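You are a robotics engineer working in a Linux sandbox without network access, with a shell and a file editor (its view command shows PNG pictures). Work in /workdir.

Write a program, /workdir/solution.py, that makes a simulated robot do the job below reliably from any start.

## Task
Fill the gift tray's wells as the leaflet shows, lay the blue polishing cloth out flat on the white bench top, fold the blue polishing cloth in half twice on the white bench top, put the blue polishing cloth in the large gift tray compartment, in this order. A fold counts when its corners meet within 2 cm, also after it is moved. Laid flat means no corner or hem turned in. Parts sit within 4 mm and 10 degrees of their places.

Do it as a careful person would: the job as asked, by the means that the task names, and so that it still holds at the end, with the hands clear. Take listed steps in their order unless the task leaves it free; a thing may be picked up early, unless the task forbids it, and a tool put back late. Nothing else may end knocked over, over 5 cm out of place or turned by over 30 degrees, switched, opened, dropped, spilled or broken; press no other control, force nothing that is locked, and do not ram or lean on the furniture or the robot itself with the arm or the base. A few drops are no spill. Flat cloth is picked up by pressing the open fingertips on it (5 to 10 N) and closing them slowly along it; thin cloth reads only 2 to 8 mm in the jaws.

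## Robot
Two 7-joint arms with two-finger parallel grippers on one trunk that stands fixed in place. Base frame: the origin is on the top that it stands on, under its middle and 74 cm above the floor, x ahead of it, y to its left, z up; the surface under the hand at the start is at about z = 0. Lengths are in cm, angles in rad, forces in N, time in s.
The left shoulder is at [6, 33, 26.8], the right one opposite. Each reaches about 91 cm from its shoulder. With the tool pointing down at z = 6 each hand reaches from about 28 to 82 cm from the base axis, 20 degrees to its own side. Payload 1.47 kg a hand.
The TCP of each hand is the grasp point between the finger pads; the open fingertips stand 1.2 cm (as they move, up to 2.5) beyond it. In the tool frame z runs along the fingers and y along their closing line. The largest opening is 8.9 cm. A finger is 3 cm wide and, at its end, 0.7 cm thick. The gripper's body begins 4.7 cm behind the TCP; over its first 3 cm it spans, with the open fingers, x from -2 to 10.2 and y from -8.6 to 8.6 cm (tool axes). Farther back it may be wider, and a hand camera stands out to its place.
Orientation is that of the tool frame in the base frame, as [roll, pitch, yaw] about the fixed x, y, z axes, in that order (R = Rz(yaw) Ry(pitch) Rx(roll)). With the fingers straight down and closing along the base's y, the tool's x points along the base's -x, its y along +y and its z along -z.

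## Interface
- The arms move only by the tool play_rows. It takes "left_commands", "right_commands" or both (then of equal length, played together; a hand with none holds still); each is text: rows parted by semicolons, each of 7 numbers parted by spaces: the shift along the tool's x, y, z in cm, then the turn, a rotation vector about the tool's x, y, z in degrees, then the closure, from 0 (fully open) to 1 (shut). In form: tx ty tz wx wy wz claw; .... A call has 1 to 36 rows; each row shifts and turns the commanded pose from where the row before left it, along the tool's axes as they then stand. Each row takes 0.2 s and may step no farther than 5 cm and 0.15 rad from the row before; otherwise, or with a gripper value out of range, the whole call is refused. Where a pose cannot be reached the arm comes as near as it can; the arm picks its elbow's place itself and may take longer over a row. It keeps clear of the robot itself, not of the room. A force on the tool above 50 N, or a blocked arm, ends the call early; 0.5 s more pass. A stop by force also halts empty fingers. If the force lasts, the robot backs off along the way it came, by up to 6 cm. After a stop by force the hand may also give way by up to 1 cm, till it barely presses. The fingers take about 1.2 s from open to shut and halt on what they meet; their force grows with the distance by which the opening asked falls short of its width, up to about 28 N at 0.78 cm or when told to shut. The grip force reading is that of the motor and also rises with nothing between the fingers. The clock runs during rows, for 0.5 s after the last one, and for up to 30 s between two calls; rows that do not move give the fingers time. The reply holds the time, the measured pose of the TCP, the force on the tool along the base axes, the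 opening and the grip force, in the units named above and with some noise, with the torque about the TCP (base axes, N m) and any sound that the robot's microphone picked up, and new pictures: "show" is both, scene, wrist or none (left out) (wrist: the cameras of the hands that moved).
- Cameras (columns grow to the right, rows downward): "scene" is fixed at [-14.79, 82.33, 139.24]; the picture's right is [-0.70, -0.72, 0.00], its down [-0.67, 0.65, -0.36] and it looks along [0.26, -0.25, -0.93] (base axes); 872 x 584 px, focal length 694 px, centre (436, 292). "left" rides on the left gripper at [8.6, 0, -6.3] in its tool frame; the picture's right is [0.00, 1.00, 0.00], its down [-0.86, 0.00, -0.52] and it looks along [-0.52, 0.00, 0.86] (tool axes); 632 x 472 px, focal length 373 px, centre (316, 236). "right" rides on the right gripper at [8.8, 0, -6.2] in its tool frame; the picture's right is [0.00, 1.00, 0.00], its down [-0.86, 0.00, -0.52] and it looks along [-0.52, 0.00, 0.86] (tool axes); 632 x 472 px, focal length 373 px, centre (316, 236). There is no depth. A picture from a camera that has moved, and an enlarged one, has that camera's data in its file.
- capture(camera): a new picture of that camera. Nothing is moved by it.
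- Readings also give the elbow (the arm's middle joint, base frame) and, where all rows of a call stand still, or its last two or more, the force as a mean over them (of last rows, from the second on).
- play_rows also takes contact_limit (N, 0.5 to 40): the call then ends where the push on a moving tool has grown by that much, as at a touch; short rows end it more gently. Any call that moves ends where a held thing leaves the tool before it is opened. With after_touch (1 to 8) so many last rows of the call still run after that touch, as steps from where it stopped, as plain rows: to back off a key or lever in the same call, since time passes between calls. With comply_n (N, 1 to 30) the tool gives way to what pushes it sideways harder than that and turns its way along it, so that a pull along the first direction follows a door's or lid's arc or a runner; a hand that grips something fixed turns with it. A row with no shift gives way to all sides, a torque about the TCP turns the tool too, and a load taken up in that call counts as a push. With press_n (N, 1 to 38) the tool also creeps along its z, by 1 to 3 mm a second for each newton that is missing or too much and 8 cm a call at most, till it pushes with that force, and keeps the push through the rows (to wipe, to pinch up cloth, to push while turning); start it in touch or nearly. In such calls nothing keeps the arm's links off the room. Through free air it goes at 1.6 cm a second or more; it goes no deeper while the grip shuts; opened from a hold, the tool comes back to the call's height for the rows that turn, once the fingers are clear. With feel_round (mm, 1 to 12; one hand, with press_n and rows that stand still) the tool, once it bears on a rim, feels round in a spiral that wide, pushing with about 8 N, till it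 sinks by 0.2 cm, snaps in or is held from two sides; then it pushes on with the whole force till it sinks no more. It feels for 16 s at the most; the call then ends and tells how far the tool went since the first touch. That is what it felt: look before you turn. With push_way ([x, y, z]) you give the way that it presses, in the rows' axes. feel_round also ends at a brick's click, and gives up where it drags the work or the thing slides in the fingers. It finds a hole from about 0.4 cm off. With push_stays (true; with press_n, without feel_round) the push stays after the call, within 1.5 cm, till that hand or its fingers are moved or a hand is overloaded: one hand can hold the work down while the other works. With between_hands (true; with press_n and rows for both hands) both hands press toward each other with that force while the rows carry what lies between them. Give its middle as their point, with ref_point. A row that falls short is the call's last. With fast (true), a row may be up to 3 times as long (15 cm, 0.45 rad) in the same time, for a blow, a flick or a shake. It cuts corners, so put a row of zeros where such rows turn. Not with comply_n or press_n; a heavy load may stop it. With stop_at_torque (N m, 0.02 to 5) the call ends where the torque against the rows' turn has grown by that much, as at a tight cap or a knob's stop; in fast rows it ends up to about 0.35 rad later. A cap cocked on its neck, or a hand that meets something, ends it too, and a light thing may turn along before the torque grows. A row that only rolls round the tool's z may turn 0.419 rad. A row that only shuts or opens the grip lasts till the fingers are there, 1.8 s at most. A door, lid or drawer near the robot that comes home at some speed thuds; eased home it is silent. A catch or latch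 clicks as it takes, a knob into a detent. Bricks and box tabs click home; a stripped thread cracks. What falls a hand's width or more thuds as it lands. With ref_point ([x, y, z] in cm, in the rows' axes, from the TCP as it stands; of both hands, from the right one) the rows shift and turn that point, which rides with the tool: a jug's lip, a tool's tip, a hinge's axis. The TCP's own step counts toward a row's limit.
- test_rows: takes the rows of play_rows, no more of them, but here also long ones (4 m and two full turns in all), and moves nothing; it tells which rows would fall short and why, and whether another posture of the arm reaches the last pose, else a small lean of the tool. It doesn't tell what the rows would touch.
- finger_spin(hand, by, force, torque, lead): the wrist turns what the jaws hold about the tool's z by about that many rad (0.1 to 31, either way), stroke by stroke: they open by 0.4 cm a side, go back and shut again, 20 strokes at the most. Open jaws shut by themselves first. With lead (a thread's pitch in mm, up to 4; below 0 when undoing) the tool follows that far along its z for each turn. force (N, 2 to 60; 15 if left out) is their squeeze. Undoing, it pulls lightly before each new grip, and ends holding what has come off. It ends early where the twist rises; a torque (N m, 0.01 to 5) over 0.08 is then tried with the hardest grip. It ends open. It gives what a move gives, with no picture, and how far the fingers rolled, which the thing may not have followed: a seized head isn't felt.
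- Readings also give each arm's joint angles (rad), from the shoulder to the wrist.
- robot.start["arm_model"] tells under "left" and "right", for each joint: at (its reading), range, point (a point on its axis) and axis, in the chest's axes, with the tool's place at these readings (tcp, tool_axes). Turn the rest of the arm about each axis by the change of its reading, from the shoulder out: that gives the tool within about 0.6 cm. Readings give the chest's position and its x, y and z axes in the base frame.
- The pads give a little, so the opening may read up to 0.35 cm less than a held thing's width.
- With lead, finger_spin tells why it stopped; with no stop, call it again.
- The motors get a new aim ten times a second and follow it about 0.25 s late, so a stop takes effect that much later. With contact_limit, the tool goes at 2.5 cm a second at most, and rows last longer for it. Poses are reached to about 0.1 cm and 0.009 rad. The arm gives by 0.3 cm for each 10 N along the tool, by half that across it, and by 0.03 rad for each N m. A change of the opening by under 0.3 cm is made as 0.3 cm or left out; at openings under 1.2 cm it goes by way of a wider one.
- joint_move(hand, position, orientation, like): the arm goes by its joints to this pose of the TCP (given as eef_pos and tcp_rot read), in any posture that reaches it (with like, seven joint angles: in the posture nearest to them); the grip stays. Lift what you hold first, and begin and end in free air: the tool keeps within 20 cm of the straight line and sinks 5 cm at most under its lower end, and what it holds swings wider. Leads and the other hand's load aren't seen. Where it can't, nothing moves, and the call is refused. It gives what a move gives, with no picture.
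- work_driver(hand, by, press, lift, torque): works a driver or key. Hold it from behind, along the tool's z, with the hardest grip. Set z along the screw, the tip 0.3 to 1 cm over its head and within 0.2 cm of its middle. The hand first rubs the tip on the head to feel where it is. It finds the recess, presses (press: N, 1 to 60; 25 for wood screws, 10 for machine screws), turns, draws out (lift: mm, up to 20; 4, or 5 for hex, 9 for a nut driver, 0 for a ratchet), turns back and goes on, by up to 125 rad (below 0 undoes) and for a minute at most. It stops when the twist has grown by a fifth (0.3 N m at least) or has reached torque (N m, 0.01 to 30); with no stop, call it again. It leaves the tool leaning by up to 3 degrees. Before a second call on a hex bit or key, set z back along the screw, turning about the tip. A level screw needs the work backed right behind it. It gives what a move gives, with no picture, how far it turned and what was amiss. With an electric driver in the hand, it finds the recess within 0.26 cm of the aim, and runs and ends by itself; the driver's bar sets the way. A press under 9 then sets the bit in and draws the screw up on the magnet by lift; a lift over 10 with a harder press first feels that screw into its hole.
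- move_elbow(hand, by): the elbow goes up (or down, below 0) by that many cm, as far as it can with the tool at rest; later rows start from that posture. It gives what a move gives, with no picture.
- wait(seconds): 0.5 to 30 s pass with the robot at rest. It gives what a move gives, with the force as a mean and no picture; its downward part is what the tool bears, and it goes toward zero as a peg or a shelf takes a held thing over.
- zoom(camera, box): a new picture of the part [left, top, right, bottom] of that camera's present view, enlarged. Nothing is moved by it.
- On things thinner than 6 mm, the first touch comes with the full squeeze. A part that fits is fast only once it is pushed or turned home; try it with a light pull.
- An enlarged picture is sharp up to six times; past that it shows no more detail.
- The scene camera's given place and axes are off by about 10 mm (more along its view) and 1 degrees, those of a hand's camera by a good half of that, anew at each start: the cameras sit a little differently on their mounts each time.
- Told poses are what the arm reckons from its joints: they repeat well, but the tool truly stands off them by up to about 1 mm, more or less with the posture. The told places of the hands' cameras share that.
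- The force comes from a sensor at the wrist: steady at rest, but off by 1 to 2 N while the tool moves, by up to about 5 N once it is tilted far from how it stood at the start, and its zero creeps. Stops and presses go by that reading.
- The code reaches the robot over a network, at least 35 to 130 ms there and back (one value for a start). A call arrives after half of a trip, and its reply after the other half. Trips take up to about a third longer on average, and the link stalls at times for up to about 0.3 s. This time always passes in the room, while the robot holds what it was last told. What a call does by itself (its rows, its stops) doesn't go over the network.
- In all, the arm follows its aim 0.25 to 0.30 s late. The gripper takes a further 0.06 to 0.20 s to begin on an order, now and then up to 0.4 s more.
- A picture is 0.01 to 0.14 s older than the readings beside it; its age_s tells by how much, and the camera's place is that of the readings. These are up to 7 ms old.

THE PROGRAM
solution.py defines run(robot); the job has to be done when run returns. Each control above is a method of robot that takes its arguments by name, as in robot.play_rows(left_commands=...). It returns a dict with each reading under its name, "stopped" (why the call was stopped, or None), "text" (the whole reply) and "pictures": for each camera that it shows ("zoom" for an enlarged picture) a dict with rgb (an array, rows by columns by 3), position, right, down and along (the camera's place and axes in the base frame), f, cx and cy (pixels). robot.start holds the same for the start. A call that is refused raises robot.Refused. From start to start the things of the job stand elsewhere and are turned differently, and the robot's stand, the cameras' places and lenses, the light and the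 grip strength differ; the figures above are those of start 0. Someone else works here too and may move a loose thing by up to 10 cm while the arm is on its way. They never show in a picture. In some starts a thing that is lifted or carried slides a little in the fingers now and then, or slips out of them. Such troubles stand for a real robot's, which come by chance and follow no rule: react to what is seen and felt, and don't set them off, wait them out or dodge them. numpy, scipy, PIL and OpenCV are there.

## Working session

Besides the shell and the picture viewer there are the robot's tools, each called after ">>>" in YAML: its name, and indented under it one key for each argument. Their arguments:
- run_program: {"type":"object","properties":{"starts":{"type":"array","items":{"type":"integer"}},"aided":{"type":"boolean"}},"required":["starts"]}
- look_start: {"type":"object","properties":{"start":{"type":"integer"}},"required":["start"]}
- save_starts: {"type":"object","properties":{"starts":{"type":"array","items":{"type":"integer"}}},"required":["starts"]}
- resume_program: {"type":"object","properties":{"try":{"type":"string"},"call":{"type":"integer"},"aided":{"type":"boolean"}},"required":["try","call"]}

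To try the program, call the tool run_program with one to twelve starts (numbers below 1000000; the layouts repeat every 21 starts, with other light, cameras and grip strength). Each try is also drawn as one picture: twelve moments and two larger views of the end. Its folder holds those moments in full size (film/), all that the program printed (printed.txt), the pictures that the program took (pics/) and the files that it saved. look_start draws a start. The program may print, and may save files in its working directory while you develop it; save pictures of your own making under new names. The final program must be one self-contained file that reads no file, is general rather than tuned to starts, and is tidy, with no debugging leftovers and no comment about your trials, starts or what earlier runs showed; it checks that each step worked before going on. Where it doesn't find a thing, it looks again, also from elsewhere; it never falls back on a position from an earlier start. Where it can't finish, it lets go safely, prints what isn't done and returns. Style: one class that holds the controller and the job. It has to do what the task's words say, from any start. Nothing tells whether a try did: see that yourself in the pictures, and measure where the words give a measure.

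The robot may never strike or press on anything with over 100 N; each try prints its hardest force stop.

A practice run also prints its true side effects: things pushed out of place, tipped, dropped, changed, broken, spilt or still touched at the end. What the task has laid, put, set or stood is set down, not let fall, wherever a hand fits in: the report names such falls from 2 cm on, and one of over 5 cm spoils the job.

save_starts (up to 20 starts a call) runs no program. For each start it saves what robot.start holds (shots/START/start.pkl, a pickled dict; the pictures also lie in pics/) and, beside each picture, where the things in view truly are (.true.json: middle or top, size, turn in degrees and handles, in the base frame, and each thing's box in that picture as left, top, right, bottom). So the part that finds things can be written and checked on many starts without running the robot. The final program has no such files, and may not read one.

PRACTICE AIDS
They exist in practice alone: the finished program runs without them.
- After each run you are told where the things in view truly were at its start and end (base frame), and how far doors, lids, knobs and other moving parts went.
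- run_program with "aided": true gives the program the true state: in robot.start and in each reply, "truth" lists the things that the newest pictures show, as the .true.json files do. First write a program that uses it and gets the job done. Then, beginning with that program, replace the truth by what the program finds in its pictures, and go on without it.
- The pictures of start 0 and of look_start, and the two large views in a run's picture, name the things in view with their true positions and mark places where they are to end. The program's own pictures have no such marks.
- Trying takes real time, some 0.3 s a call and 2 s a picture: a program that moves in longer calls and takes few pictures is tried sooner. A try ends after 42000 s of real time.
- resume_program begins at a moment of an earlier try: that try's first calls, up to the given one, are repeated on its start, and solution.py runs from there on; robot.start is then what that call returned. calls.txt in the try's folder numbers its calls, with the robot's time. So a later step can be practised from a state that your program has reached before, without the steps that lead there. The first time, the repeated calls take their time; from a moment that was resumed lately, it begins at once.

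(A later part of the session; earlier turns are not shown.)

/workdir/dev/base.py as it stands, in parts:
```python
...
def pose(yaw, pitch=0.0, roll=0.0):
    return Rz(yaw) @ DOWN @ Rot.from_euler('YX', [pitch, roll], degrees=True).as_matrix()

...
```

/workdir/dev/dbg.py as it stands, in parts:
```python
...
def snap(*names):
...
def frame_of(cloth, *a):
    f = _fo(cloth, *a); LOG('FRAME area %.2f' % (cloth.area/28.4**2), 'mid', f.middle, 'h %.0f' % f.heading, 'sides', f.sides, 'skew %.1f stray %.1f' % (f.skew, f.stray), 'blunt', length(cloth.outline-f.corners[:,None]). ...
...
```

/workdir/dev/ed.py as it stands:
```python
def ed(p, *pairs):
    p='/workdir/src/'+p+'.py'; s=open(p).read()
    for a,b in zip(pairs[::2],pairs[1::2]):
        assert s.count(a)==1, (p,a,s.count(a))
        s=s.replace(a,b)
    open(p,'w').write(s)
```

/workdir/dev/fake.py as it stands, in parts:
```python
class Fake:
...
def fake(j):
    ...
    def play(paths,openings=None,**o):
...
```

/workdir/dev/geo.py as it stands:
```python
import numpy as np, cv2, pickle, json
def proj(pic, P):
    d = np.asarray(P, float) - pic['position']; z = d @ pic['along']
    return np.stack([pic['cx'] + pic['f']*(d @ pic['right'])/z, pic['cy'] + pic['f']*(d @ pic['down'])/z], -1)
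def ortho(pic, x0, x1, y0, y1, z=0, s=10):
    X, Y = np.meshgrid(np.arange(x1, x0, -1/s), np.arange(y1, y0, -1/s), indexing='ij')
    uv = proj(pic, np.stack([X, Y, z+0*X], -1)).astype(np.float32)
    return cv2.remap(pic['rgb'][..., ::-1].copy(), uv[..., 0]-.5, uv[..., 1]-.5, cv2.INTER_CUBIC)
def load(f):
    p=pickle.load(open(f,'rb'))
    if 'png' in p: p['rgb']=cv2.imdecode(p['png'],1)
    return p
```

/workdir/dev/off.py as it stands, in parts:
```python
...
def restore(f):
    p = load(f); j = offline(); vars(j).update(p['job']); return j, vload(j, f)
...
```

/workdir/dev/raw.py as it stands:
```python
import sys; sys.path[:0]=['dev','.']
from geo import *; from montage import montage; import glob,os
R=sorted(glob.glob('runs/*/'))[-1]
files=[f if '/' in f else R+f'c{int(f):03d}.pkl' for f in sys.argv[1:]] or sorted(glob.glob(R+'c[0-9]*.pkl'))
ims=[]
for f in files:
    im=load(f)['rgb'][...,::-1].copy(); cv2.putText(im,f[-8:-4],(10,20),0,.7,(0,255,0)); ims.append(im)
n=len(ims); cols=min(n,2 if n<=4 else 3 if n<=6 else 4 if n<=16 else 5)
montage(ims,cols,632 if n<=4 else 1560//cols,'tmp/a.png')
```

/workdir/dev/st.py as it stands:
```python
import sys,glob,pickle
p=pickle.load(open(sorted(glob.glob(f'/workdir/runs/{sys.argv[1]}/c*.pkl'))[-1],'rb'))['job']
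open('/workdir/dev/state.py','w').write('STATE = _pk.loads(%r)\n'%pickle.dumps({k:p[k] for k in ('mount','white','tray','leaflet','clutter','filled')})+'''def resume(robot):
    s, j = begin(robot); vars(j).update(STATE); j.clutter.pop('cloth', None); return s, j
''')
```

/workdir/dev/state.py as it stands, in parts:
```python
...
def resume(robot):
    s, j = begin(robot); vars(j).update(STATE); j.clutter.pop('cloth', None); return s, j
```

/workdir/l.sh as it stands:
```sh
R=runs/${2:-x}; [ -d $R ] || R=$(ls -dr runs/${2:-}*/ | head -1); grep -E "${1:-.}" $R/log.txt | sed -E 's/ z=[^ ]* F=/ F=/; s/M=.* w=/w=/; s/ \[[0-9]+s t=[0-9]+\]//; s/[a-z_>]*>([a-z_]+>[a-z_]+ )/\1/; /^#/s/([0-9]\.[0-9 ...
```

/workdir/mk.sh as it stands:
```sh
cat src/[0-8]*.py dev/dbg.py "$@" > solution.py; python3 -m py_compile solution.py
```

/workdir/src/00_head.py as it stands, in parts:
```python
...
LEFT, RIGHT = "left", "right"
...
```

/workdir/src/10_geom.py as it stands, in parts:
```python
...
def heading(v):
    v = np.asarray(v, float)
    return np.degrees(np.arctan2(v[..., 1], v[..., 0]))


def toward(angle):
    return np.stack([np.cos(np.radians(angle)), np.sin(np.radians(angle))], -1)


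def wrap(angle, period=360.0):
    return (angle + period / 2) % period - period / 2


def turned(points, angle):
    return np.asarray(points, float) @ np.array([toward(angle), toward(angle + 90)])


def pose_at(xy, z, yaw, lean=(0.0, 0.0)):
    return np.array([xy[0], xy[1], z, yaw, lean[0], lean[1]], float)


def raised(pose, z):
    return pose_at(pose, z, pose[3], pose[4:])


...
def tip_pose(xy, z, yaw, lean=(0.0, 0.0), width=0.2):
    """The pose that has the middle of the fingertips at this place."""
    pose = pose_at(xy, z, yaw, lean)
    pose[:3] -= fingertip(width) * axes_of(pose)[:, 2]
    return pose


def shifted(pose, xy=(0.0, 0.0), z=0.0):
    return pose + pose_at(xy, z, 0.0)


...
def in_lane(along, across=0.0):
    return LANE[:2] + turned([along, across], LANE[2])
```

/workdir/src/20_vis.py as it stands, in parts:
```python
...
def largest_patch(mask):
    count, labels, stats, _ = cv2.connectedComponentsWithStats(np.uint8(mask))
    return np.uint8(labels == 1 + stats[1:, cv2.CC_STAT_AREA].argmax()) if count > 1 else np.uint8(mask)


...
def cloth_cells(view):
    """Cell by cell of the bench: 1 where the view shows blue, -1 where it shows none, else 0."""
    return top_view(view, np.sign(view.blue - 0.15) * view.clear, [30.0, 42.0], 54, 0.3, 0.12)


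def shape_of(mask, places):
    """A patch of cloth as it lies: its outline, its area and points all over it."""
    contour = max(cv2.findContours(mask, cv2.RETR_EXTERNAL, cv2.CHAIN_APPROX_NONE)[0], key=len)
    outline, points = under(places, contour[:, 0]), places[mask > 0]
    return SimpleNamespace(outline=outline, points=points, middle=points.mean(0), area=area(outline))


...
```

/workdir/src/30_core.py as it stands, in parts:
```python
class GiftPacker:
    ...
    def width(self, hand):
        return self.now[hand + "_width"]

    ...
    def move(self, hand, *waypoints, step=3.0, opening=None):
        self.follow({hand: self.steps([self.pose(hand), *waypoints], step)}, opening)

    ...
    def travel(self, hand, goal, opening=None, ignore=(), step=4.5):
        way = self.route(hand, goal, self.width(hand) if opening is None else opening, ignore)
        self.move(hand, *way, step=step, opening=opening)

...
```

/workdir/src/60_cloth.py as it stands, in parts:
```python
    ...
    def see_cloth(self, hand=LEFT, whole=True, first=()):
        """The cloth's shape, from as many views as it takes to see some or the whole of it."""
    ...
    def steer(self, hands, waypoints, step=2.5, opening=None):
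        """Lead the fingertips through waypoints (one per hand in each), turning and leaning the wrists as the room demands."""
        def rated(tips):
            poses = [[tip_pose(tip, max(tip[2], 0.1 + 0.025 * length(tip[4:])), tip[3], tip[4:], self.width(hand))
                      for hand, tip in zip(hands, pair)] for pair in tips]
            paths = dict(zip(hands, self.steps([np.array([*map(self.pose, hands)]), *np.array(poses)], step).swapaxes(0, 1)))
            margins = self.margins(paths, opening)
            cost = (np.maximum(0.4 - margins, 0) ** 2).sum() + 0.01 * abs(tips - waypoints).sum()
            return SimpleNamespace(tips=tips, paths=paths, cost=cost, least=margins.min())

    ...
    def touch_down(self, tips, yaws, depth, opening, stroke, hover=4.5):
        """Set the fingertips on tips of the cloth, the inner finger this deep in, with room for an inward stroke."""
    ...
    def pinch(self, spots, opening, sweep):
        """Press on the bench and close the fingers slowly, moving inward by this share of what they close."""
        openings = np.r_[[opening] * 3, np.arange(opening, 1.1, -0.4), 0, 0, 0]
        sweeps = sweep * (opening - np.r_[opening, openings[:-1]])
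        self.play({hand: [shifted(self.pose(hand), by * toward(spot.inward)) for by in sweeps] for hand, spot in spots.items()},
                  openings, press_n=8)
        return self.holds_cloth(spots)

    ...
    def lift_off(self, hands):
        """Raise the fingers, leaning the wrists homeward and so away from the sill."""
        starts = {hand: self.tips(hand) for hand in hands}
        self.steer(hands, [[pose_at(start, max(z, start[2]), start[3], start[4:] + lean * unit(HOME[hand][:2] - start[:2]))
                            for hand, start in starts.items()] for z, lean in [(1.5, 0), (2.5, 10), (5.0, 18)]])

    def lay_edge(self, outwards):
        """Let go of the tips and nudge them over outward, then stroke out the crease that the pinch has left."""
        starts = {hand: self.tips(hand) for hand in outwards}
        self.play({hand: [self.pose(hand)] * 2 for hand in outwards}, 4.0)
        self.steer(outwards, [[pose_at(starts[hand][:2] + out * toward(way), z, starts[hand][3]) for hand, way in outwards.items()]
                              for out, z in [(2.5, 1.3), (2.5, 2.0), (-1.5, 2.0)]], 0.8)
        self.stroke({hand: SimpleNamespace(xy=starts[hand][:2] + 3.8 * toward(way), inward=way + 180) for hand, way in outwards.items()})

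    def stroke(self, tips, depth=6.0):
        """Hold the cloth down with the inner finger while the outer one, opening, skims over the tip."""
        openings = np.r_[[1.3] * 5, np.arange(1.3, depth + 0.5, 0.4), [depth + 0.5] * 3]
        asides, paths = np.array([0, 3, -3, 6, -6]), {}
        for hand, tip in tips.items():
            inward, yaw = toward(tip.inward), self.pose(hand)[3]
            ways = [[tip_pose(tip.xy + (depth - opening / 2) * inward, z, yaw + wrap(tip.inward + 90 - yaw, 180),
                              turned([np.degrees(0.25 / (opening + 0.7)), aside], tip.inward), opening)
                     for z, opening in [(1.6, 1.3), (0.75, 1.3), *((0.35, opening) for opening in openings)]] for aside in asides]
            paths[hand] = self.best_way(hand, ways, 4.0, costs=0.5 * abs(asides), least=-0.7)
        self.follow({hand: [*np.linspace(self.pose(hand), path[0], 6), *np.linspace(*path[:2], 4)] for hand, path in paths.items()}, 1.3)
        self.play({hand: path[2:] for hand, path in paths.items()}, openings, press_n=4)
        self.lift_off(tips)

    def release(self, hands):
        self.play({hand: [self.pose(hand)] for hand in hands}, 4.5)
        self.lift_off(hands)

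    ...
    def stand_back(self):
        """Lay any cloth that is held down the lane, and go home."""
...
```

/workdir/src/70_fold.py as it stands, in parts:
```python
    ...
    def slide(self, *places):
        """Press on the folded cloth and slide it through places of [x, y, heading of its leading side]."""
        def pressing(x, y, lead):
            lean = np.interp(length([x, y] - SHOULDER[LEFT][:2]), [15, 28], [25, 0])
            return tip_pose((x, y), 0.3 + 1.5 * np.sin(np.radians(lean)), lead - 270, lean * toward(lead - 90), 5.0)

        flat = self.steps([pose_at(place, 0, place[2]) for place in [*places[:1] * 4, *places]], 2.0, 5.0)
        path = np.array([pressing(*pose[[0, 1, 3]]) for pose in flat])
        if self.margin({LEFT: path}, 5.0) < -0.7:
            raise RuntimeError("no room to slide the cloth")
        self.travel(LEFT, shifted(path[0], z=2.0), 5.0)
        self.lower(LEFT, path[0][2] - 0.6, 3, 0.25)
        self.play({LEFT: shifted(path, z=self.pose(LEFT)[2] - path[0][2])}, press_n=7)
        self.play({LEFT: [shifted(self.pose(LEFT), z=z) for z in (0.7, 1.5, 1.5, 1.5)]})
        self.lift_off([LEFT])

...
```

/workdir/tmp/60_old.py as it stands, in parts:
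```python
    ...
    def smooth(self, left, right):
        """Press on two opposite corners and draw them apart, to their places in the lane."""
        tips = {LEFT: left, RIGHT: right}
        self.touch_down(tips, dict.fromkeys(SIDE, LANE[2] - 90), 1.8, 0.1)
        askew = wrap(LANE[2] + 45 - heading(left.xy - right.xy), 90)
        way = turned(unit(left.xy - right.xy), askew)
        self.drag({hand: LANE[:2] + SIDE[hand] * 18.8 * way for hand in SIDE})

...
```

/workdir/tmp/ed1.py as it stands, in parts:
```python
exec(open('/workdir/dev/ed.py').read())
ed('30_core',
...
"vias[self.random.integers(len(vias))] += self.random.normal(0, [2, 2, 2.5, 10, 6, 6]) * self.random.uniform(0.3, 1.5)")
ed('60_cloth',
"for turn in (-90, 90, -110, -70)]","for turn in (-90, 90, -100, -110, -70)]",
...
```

View /workdir/tmp/a.png

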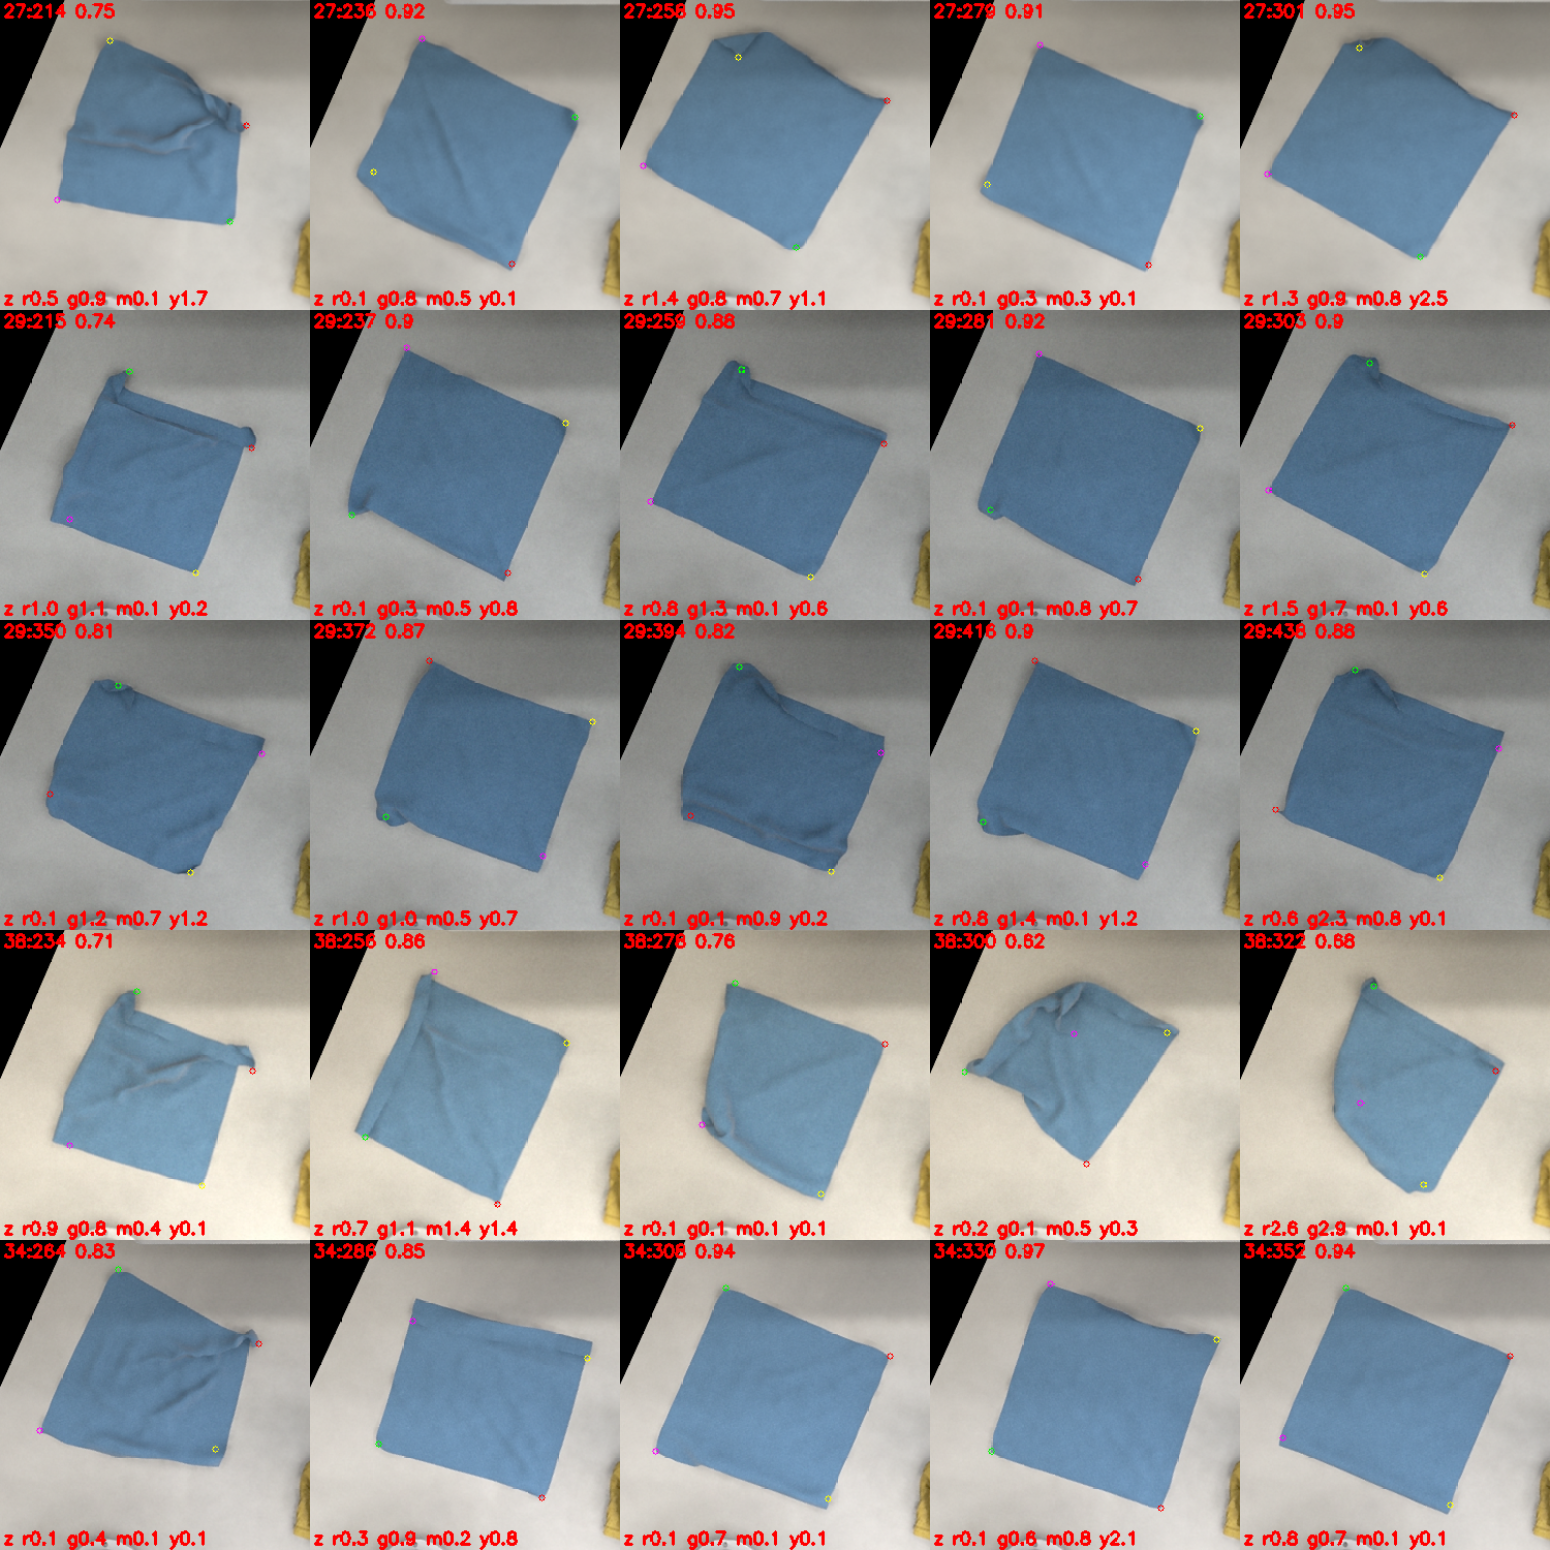

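```bash
cd /workdir && python3 - <<'E'
exec(open('dev/ed.py').read())
ed('70_fold',"press_n=8)\n        self.lift_off","press_n=7)\n        self.play({LEFT: [shifted(self.pose(LEFT), z=z) for z in (0.7, 1.5, 1.5, 1.5)]})\n        self.lift_off")
E
python3 dev/st.py 081_start29
cat > dev/e41.py <<'E'
@guarded
def run(robot):
    s, j = resume(robot)
    j.stand_back(); f = frame_of(j.see_cloth())
    j.slide([*f.middle, 70], [*in_lane(-1, -3), 160]); f = frame_of(j.see_cloth())
    for along in (0, -6, 6, 12, -12):
        way = heading(f.corners[1]-f.corners[2])
        tips = {LEFT: SimpleNamespace(xy=f.corners[1:3].mean(0)+turned([along, 28.6], way), inward=way-90)}
        try:
            j.touch_down(tips, {LEFT: way-180}, 8.3, 1.3, -4.0); j.robot.capture(camera=LEFT); j.stroke(tips, 8.3); j.robot.capture(camera=LEFT)
        except RuntimeError: pass
        f = frame_of(j.see_cloth())
E
sh mk.sh dev/state.py dev/e41.py
cat > tmp/f4.py <<'E'
exec(open('dev/off.py').read()); exec(open('dev/fake.py').read())
j,v=restore('runs/081_start29/c259.pkl'); fake(j)
cells,places=cloth_cells(v); f=frame_of(shape_of(largest_patch(cells>0),places)); j.stand_back()
j.slide([*f.middle, 70], [*in_lane(-1, -3), 160])
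for along in (0, -6, 6, 12, -12):
    way = -24
    tips = {LEFT: SimpleNamespace(xy=in_lane(along-1,13), inward=way-90)}
    try: j.touch_down(tips, {LEFT: way-180}, 8.3, 1.3, -4.0); j.stroke(tips, 8.3)
    except RuntimeError as e: print(e)
    j.stand_back()
E
python3 tmp/f4.py | grep -v _gh
```

```text
0s slide>travel m=3.1 [  34   26    5 -200    0    0]
0s slide>lower m=3.2 [  34   26    2 -200    0    0]
0s slide m=3.0 [  33   23    2 -110    0    0]
0s slide m=3.0 [  33   23    4 -110    0    0]
0s slide>lift_off>steer m=1.6 [  33   23    7 -110    0   18]
0s touch_down>travel m=1.5 [  36   30    7 -204    0    0]
0s touch_down m=1.8 [  36   30    3 -204    0    0]
0s touch_down m=3.5 [  36   30    3 -204    0    0]
0s stroke m=3.2 [  36   30    3 -204   -3   -7]
0s stroke m=3.3 [  37   34    2 -204   -1   -1]
0s stroke>lift_off>steer m=3.8 [  37   34    6 -204   -5   16]
0s touch_down>travel m=1.6 [  30   33    7 -204    0    0]
0s touch_down m=1.4 [  30   33    3 -204    0    0]
0s touch_down m=1.3 [  30   33    3 -204    0    0]
0s stroke m=0.9 [  30   32    3 -204   -3   -7]
0s stroke m=0.8 [  32   36    2 -204   -1   -1]
0s stroke>lift_off>steer m=1.9 [  32   37    6 -204   -1   17]
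0s touch_down>travel m=2.1 [  40   28    7 -204  -22    4]
0s touch_down m=1.0 [  41   28    3 -204    0    0]
0s touch_down m=1.0 [  41   28    3 -204    0    0]
0s stroke m=0.9 [  41   28    3 -204   -3   -7]
0s stroke m=1.7 [  43   31    2 -204   -1   -1]
0s stroke>lift_off>steer m=1.8 [  43   32    6 -204   -7   15]
0s touch_down>travel m=2.1 [  46   26    7 -204  -22    4]
0s touch_down m=-0.7 [  47   25    3 -204    0    0]
0s touch_down m=0.8 [  47   25    3 -204    0    0]
0s stroke m=0.4 [  47   25    3 -204   -6   -5]
0s stroke m=0.4 [  48   29    2 -204   -3    0]
0s stroke>lift_off>steer m=1.5 [  48   29    6 -204  -12   16]
[-0.77 -0.38  0.    2.38  0.    1.14  0.02]
[  25.   35.    7. -204.    0.    0.] joint -0.9 room -1.9 clutter 26.2 all -1.9 [-0.32 -0.41  0.07  3.14  0.07  0.41 -0.74]
[  24.   35.    7. -204.  -12.    0.] joint -3.2 room -5.2 clutter 26.2 all -5.2 [-0.29 -0.41  0.02  3.14  0.02  0.41 -0.71]
[  24.   35.    7. -204.  -22.    4.] joint -14.1 room -12.0 clutter 24.7 all -14.1 [-0.06 -3.17  0.21  3.94 -0.01  2.38 -0.7 ]
[  25.   35.    7. -204.    9.   -5.] joint -0.9 room -1.7 clutter 26.2 all -1.7 [-0.32 -0.41  0.07  3.14  0.07  0.41 -0.74]
[ 25.  35.   7. -24.   0.   0.] joint -0.3 room -3.8 clutter 26.2 all -3.8 [-0.81 -0.5   0.81  3.1   0.77  0.52  1.97]
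[ 24.  35.   7. -24. -12.   0.] joint -2.8 room -5.3 clutter 26.2 all -5.3 [-0.8  -0.49  0.8   3.1   0.76  0.52  1.97]
no room for the left hand
```

```bash
cd /workdir && sed -i 's/in_lane(-1, -3)/in_lane(0.5, 1)/' dev/e41.py && sh mk.sh dev/state.py dev/e41.py
```

```text
(no output)
```

>>> resume_program:
  try: "081_start29"
  call: 260
  aided: true

```text
start 29: the program ran to its end; ended at 679 s after 85 calls; force stops 0; side effects: none; picture: runs/082_start29/film.png
truly, at the start (base frame, cm): gift tray middle [14.2, 80.5, 1.1], turned -94.0 degrees; napkin ring middle [25.6, 55.0, 1.4], turned -91.0 degrees; thimble middle [38.7, 29.5, 1.4], turned -56.0 degrees; napkin ring middle [37.0, 64.6, 1.4], turned -52.0 degrees; pill pot middle [31.5, 32.2, 1.6], turned -99.0 degrees; polish phial middle [35.2, 48.3, 2.6], turned -126.0 degrees; brooch mount middle [14.2, 96.0, 1.3], turned -99.0 degrees; blue polishing cloth middle [19.5, 44.7, 1.6], its own corners [[13.6, 49.4, 0.1], [9.6, 43.4, 1.0], [29.2, 41.0, 0.1], [22.7, 53.4, 0.1]], 26% lying open; large gift tray compartment top [7.9, 80.9, 0.4], turned -94.0 degrees
truly, at the end (base frame, cm): gift tray middle [14.2, 80.5, 1.1], turned -94.0 degrees; napkin ring middle [21.3, 86.4, 1.9], turned -105.0 degrees; thimble middle [20.8, 79.9, 1.9], turned -70.0 degrees; napkin ring middle [20.3, 73.7, 1.9], turned -67.0 degrees; pill pot middle [27.3, 85.8, 2.1], turned -130.0 degrees; polish phial middle [26.9, 79.4, 3.1], turned -126.0 degrees; brooch mount middle [26.4, 73.1, 1.8], turned -95.0 degrees; blue polishing cloth middle [37.0, 25.7, 0.5], its own corners [[48.4, 12.9, 1.9], [44.1, 38.6, 1.1], [22.3, 36.1, 0.1], [32.7, 11.2, 0.6]], 62% lying open; white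 bench top top [29.6, 19.2, 0.0], turned -90.0 degrees; large gift tray compartment top [8.0, 80.9, 0.4], turned -94.0 degrees; yellow t-shirt middle [19.9, -7.1, 3.2], its own corners (two of the hem, then the upper outer ends) [[12.0, -7.5, 0.1], [19.2, -6.7, 0.1], [24.8, -16.9, 0.1], [14.4, 0.6, 0.1]], the middle of its top edge [28.3, -9.3, 0.5], 20% lying open; leaflet middle [51.9, 72.7, 13.3], turned -87.0 degrees
```

```bash
cd /workdir; sh l.sh 'FRAME|!!|FAIL'; python3 dev/raw.py
```

```text
FRAME area 0.92 mid [34.31 26.16] h -27 sides [28.7 26.42 29.28 24.94] skew 1.8 stray 1.2 blunt [0.52 0.02 0.61 0.43]
FRAME area 0.62 mid [35.83 25.62] h 13 sides [26.54 19.3 23.39 21.51] skew 2.0 stray 2.7 blunt [0.67 0.09 1.25 0.79]
FRAME area 0.64 mid [35.9 25.7] h 12 sides [26.5 19.68 23.48 21.75] skew 2.6 stray 2.7 blunt [0.42 0.08 1.23 0.74]
FRAME area 0.63 mid [35.88 25.66] h 12 sides [26.52 19.84 23.5 21.32] skew 2.3 stray 2.7 blunt [0.36 0.15 1.42 0.67]
FRAME area 0.64 mid [35.97 25.81] h 11 sides [26.7 20.16 23.52 21.52] skew 3.3 stray 2.6 blunt [0.53 0.16 1.15 0.71]
FRAME area 0.64 mid [35.92 25.84] h 10 sides [26.85 20.46 23.25 21.39] skew 3.5 stray 2.4 blunt [0.57 0.25 1.19 0.65]
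FRAME area 0.65 mid [35.9 25.82] h 10 sides [26.88 20.29 23.6 21.6 ] skew 3.7 stray 2.7 blunt [0.43 0.16 1.25 0.72]
```

View /workdir/tmp/a.png

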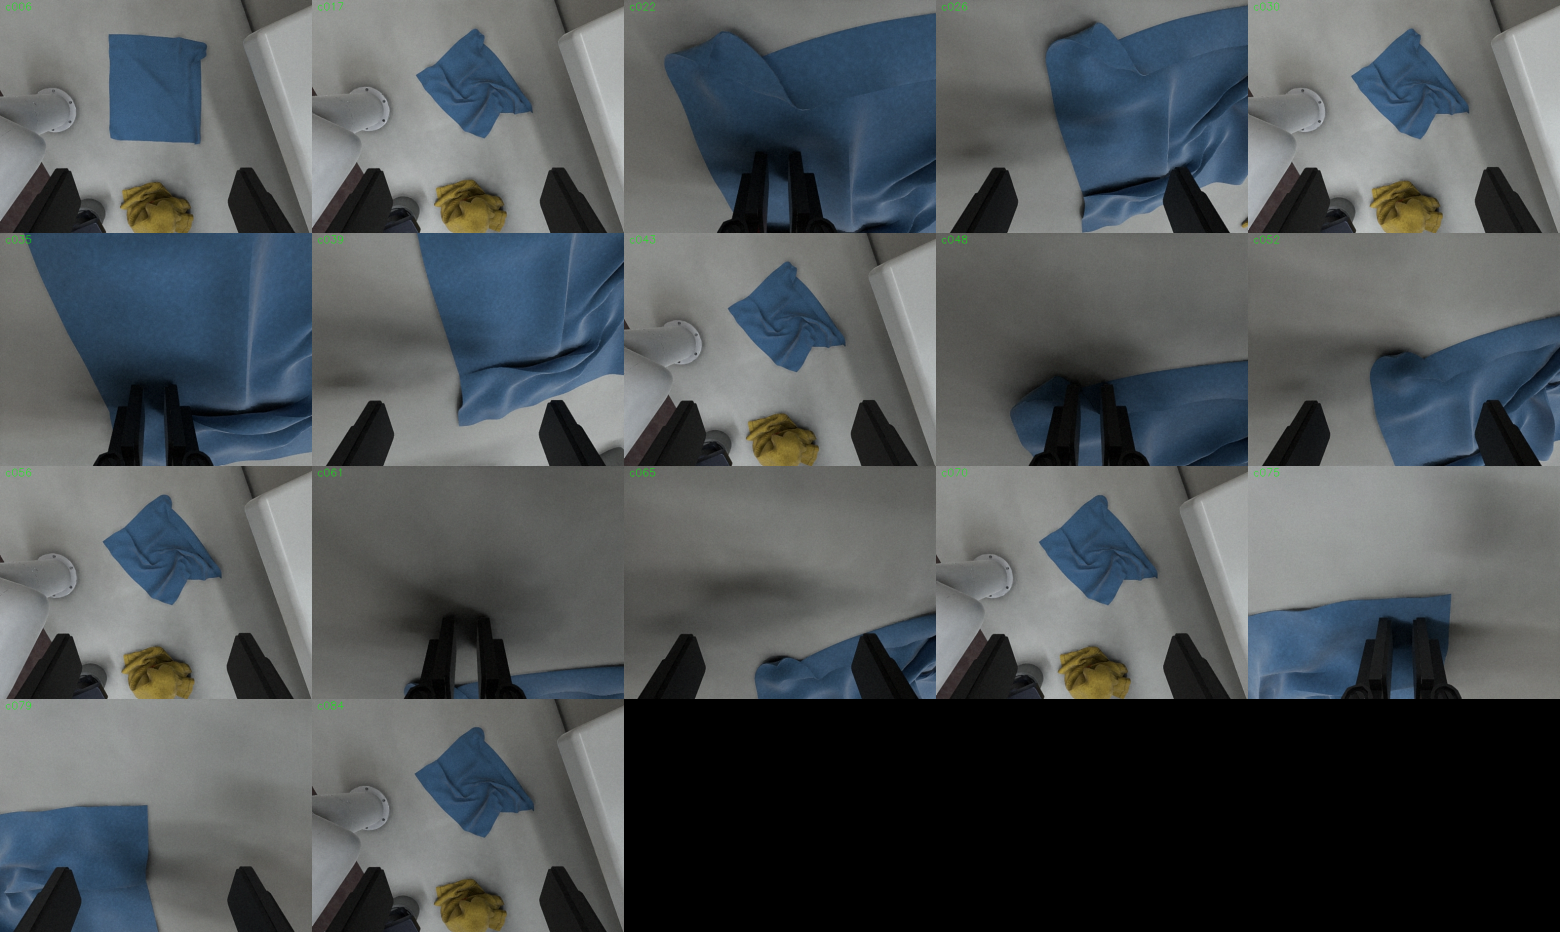

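```bash
cd /workdir && python3 - <<'E'
import glob,re,numpy as np
for f in sorted(glob.glob('runs/081_*/log.txt')):
    out=[]
    for h in 'lr':
        R=np.array([[float(re.search(r'z=(\S+)',l)[1]),float(re.search(r'F=\[([^\]]*)\]',l)[1].split()[2])] for l in open(f) if f'>stroke {h} ' in l and re.search(r'w=6\.',l)])
        out.append('%s z %.2f..%.2f F %.1f..%.1f'%(h,R[:,0].min(),R[:,0].max(),R[:,1].min(),R[:,1].max()))
    print(f[9:16],*out)
exec(open('dev/ed.py').read())
ed('60_cloth',"openings, press_n=4)\n        self.lift_off(tips)\n","openings, press_n=6)\n","in outwards.items()})\n","in outwards.items()})\n        self.lift_off(outwards)\n",
"    def release(self",'''    def smooth(self, hand, middle, tips):
        """Stroke out the cloth toward each of these places on its edge, keeping low so as to pass under the sill."""
        for tip in tips:
            yaw = {LEFT: -160, RIGHT: -170}[hand]
            yaw += wrap(tip.inward + 90 - yaw, 180)
            hub, start = pose_at(middle, 1.6, yaw), pose_at(tip.xy + 7.7 * toward(tip.inward), 1.6, yaw)
            if self.tips(hand)[2] > 3:
                self.travel(hand, tip_pose(middle, 4.0, yaw), 1.3)
            self.steer([hand], [[hub], [start]])
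            self.stroke({hand: tip}, 8.3)
            self.steer([hand], [[raised(self.tips(hand), 0.9)]])
            self.steer([hand], [[start], [hub]], opening=1.3)

    def release(self''')
E
cat > dev/e41.py <<'E'
@guarded
def run(robot):
    s, j = resume(robot); snap('stroke')
    j.stand_back(); f = frame_of(j.see_cloth())
    for across in (-12, -6, 0, 6, 12):
        way = heading(f.corners[3]-f.corners[2])-90
        hand = LEFT if across > 0 else RIGHT
        try: j.smooth(hand, f.middle, [SimpleNamespace(xy=f.corners[2:].mean(0)+turned([28.6, across], way), inward=way+180)])
        except RuntimeError: pass
        j.stand_back(); f = frame_of(j.see_cloth())
E
sh mk.sh dev/state.py dev/e41.py
cat > tmp/f4.py <<'E'
exec(open('dev/off.py').read()); exec(open('dev/fake.py').read())
j,v=restore('runs/081_start29/c259.pkl'); fake(j)
cells,places=cloth_cells(v); f=frame_of(shape_of(largest_patch(cells>0),places)); j.stand_back()
for across in (-12, -6, 0, 6, 12):
    way = heading(f.corners[3]-f.corners[2])-90
    for hand in [LEFT]+[RIGHT]*(across<=0):
        print(across,hand)
        try: j.smooth(hand, f.middle, [SimpleNamespace(xy=f.corners[2:].mean(0)+turned([28.6, across], way), inward=way+180)])
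        except RuntimeError as e: print(e)
        j.stand_back()
E
python3 tmp/f4.py | grep -v _gh | sed -E 's/^[0-9]+s smooth>([a-z]+) (m=[-0-9.]+).*/\2/' | tr '\n' ' '
```

```text
start22 l z 2.10..2.22 F 3.2..4.9 r z 2.17..2.46 F 3.0..3.8
start25 l z 2.24..2.39 F 3.4..3.9 r z 2.23..2.47 F 3.5..3.8
start27 l z 2.14..2.34 F 2.8..5.4 r z 2.18..2.49 F 3.0..4.0
start29 l z 2.21..2.35 F 2.7..5.2 r z 2.07..2.39 F 2.8..4.7
start31 l z 2.20..2.33 F 3.4..5.2 r z 2.02..2.53 F 3.0..4.5
start33 l z 2.22..2.23 F 3.3..3.9 r z 2.14..2.25 F 3.1..3.5
start34 l z 2.21..2.32 F 3.4..4.4 r z 2.14..2.34 F 2.7..4.9
start36 l z 2.16..2.24 F 2.9..3.6 r z 2.24..2.37 F 2.9..3.8
start37 l z 2.21..2.22 F 3.1..3.3 r z 2.21..2.43 F 3.2..3.2
start38 l z 2.20..2.32 F 2.7..4.2 r z 2.11..2.53 F 3.0..3.8
-12 left m=3.1 m=2.5 m=2.4 m=0.8 m=0.7 m=2.0 -12 right m=2.6 m=2.8 m=2.7 m=2.0 m=1.7 m=2.4 -6 left m=3.1 m=1.0 m=1.1 m=0.5 m=0.4 m=1.8 -6 right m=2.6 m=1.0 m=0.9 m=0.7 m=0.4 m=0.7 0 left m=3.1 m=0.3 m=0.3 m=0.5 m=0.3 m=1.6 0 right m=2.6 m=0.3 m=0.3 m=0.1 m=0.1 m=0.5 6 left m=3.1 m=0.2 m=0.2 m=1.6 m=2.0 m=1.7 12 left m=3.1 m=0.4 m=1.6 m=2.7 m=2.7 m=1.7 
```

```bash
cd /workdir && sed -i 's/openings, press_n=6)/openings, press_n=4)/' src/60_cloth.py && sed -i 's/hand = LEFT if across > 0 else RIGHT/hand = LEFT/' dev/e41.py && sh mk.sh dev/state.py dev/e41.py
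```

```text
(no output)
```

>>> resume_program:
  try: "081_start29"
  call: 260
  aided: true

```text
start 29: the program ran to its end; ended at 645 s after 83 calls; force stops 0; side effects: none; picture: runs/083_start29/film.png
truly, at the start (base frame, cm): gift tray middle [14.2, 80.5, 1.1], turned -94.0 degrees; napkin ring middle [25.6, 55.0, 1.4], turned -91.0 degrees; thimble middle [38.7, 29.5, 1.4], turned -56.0 degrees; napkin ring middle [37.0, 64.6, 1.4], turned -52.0 degrees; pill pot middle [31.5, 32.2, 1.6], turned -99.0 degrees; polish phial middle [35.2, 48.3, 2.6], turned -126.0 degrees; brooch mount middle [14.2, 96.0, 1.3], turned -99.0 degrees; blue polishing cloth middle [19.5, 44.7, 1.6], its own corners [[13.6, 49.4, 0.1], [9.6, 43.4, 1.0], [29.2, 41.0, 0.1], [22.7, 53.4, 0.1]], 26% lying open; large gift tray compartment top [7.9, 80.9, 0.4], turned -94.0 degrees
truly, at the end (base frame, cm): gift tray middle [14.2, 80.5, 1.1], turned -94.0 degrees; napkin ring middle [21.3, 86.4, 1.9], turned -105.0 degrees; thimble middle [20.8, 79.9, 1.9], turned -70.0 degrees; napkin ring middle [20.3, 73.7, 1.9], turned -67.0 degrees; pill pot middle [27.3, 85.8, 2.1], turned -130.0 degrees; polish phial middle [26.9, 79.4, 3.1], turned -126.0 degrees; brooch mount middle [26.4, 73.1, 1.8], turned -95.0 degrees; blue polishing cloth middle [33.4, 48.6, 1.0], its own corners [[34.2, 52.2, 0.1], [40.0, 48.2, 1.3], [36.6, 39.4, 0.1], [28.0, 40.5, 0.2]], 37% lying open; white bench top top [29.6, 19.2, 0.0], turned -90.0 degrees; large gift tray compartment top [8.0, 80.9, 0.4], turned -94.0 degrees; yellow t-shirt middle [19.9, -7.1, 3.2], its own corners (two of the hem, then the upper outer ends) [[12.0, -7.5, 0.1], [19.2, -6.7, 0.1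], [24.8, -16.9, 0.1], [14.4, 0.6, 0.1]], the middle of its top edge [28.3, -9.3, 0.5], 20% lying open; leaflet middle [51.9, 72.7, 13.3], turned -87.0 degrees
```

```bash
cd /workdir; sh l.sh 'FRAME|!!|FAIL'; python3 dev/cf.py '083_*' : 500 see_cloth 3
```

```text
FRAME area 0.92 mid [34.31 26.16] h -27 sides [28.7 26.42 29.28 24.94] skew 1.8 stray 1.2 blunt [0.52 0.02 0.61 0.43]
FRAME area 0.25 mid [33.52 55.11] h 11 sides [17.23 21.66 12.22 13.6 ] skew 11.4 stray 5.5 blunt [0.6 5.51 0.65 1.38]
 !! RAISE no room to move the cloth <module>>run>run>smooth>steer
FRAME area 0.25 mid [33.42 55.12] h -49 sides [21.28 12.59 13.51 16.31] skew 10.8 stray 4.8 blunt [4.83 1.07 1.31 0.45]
FRAME area 0.26 mid [31.21 57.11] h 11 sides [14.76 14.79 12.16 19.19] skew 6.2 stray 2.6 blunt [2.61 0.73 0.47 0.9 ]
FRAME area 0.38 mid [30.8 48.7] h -34 sides [19.33 17.04 19.01 16.28] skew 6.6 stray 1.6 blunt [1.56 1.11 1.32 1.12]
 !! RAISE no room for the left hand run>smooth>stroke>best_way
FRAME area 0.39 mid [32.78 47.19] h -34 sides [20.18 14.74 19.08 16.93] skew 4.9 stray 1.8 blunt [1.64 0.94 0.74 1.05]
```

View /workdir/tmp/a.png

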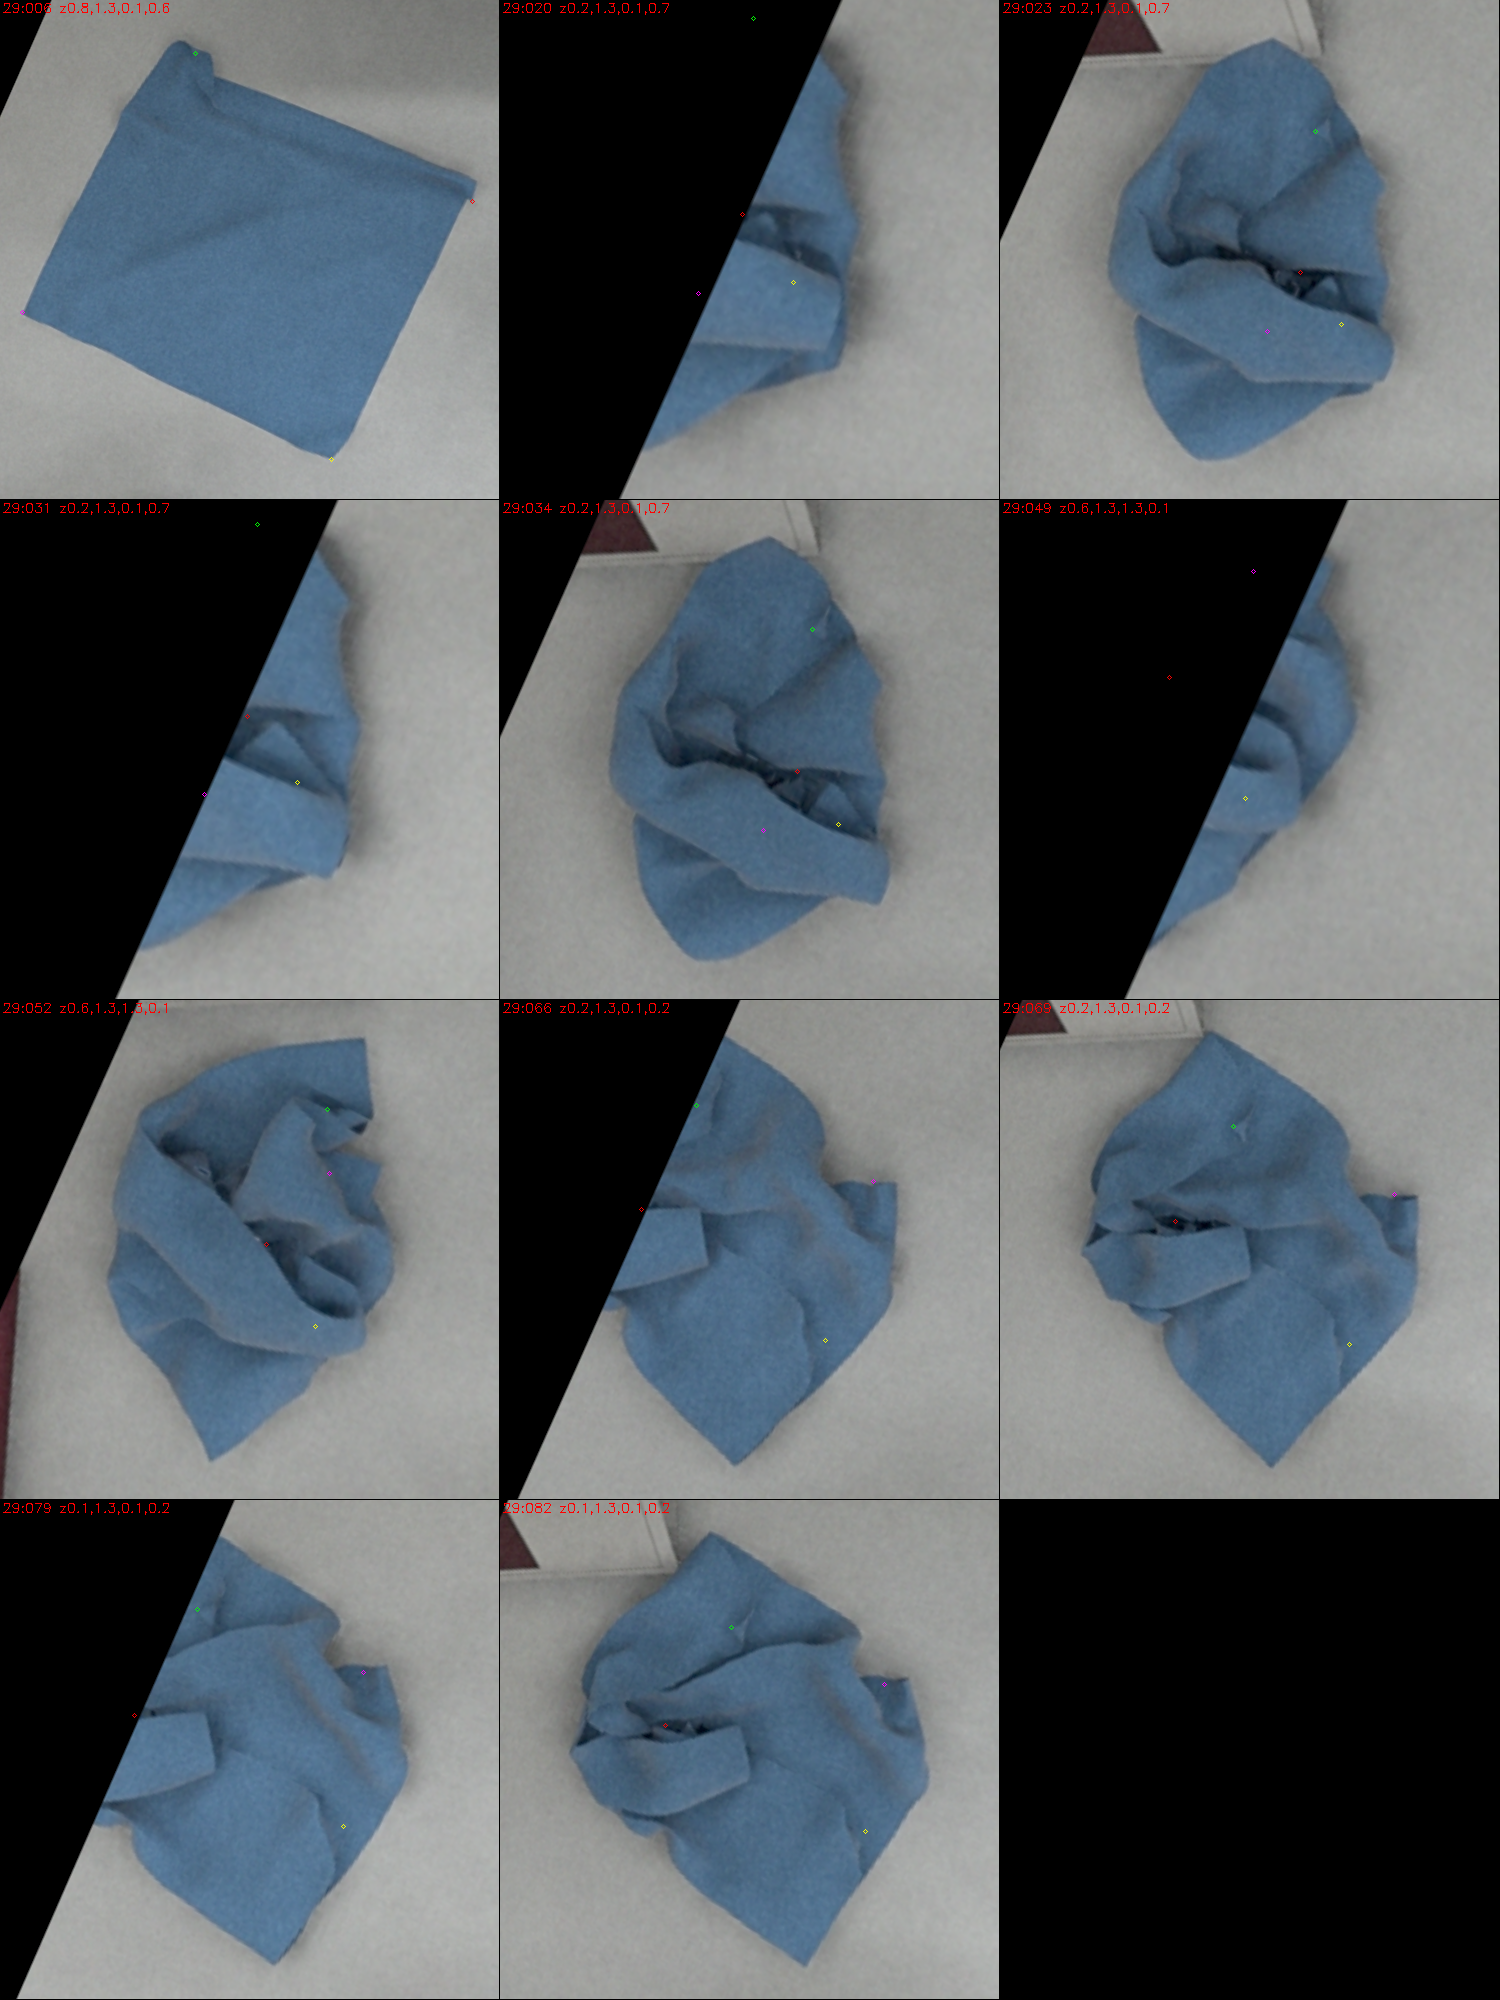

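```bash
cd /workdir && sh l.sh '^#(9|1[0-6]) '; python3 - <<'E'
exec(open('dev/ed.py').read())
ed('60_cloth',"tip[3], tip[4:], self.width(hand))","tip[3], tip[4:], opening or self.width(hand))",
"""            self.steer([hand], [[raised(self.tips(hand), 0.9)]])
            self.steer([hand], [[start], [hub]], opening=1.3)
""","""            self.move(hand, shifted(self.pose(hand), z=2.5))
            self.steer([hand], [[start], [hub]], opening=1.3)
        self.lift_off([hand])
""")
E
sh mk.sh dev/state.py dev/e41.py
```

```text
#9 smooth>steer l [ 36.4 12.2 4.2 -115.8 0.1 0.1] F=[ 0.8 -0.2 -0.2] w=1.29
#10 smooth>stroke l [ 36.1 12.1 3.2 -116.1 -6.4 2.8] F=[ 0.5 -0.2 0.2] w=1.29
#11 smooth>stroke l [ 39.7 10.4 1.4 -116. -1.1 0.6] F=[-1.2 0.3 3.6] w=8.84
#12 cap left smooth
#13 smooth>steer l [ 39.7 10.3 1.9 -116. -1.3 0.9 ] F=[ 0.2 -0.2 0. ] w=8.75
#14 smooth>steer l [ 34.3 26.1 2.8 -115.8 -0.2 -0.0] F=[-0.2 -0.4 0.6] w=1.29
#15 travel>move r [ 26.9 -4.0 26. -119.6 0.0 -0.0] F=[-0.6 -0.2 -0.4] w=6.44
#16 travel>move l [ 32.1 58.0 23.9 -135.0 0.1 0.0] F=[ 0. -0.1 0. ] w=1.29
```

>>> resume_program:
  try: "081_start29"
  call: 260
  aided: true

```text
start 29: the program ran to its end; ended at 660 s after 82 calls; force stops 0; side effects: none; picture: runs/084_start29/film.png
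truly, at the start (base frame, cm): gift tray middle [14.2, 80.5, 1.1], turned -94.0 degrees; napkin ring middle [25.6, 55.0, 1.4], turned -91.0 degrees; thimble middle [38.7, 29.5, 1.4], turned -56.0 degrees; napkin ring middle [37.0, 64.6, 1.4], turned -52.0 degrees; pill pot middle [31.5, 32.2, 1.6], turned -99.0 degrees; polish phial middle [35.2, 48.3, 2.6], turned -126.0 degrees; brooch mount middle [14.2, 96.0, 1.3], turned -99.0 degrees; blue polishing cloth middle [19.5, 44.7, 1.6], its own corners [[13.6, 49.4, 0.1], [9.6, 43.4, 1.0], [29.2, 41.0, 0.1], [22.7, 53.4, 0.1]], 26% lying open; large gift tray compartment top [7.9, 80.9, 0.4], turned -94.0 degrees
truly, at the end (base frame, cm): gift tray middle [14.2, 80.5, 1.1], turned -94.0 degrees; napkin ring middle [21.3, 86.4, 1.9], turned -105.0 degrees; thimble middle [20.8, 79.9, 1.9], turned -70.0 degrees; napkin ring middle [20.3, 73.7, 1.9], turned -67.0 degrees; pill pot middle [27.3, 85.8, 2.1], turned -130.0 degrees; polish phial middle [26.9, 79.4, 3.1], turned -126.0 degrees; brooch mount middle [26.4, 73.1, 1.8], turned -95.0 degrees; blue polishing cloth middle [36.8, 25.1, 0.1], its own corners [[42.6, 5.4, 1.0], [55.3, 30.1, 1.6], [30.7, 45.2, 0.1], [17.6, 19.3, 0.6]], 99% lying open; white bench top top [29.6, 19.2, 0.0], turned -90.0 degrees; large gift tray compartment top [8.0, 80.9, 0.4], turned -94.0 degrees; yellow t-shirt middle [19.9, -7.1, 3.2], its own corners (two of the hem, then the upper outer ends) [[12.0, -7.5, 0.1], [19.2, -6.7, 0.1], [24.8, -16.9, 0.1], [14.4, 0.6, 0.1]], the middle of its top edge [28.3, -9.3, 0.5], 20% lying open; leaflet middle [51.9, 72.7, 13.3], turned -87.0 degrees
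```

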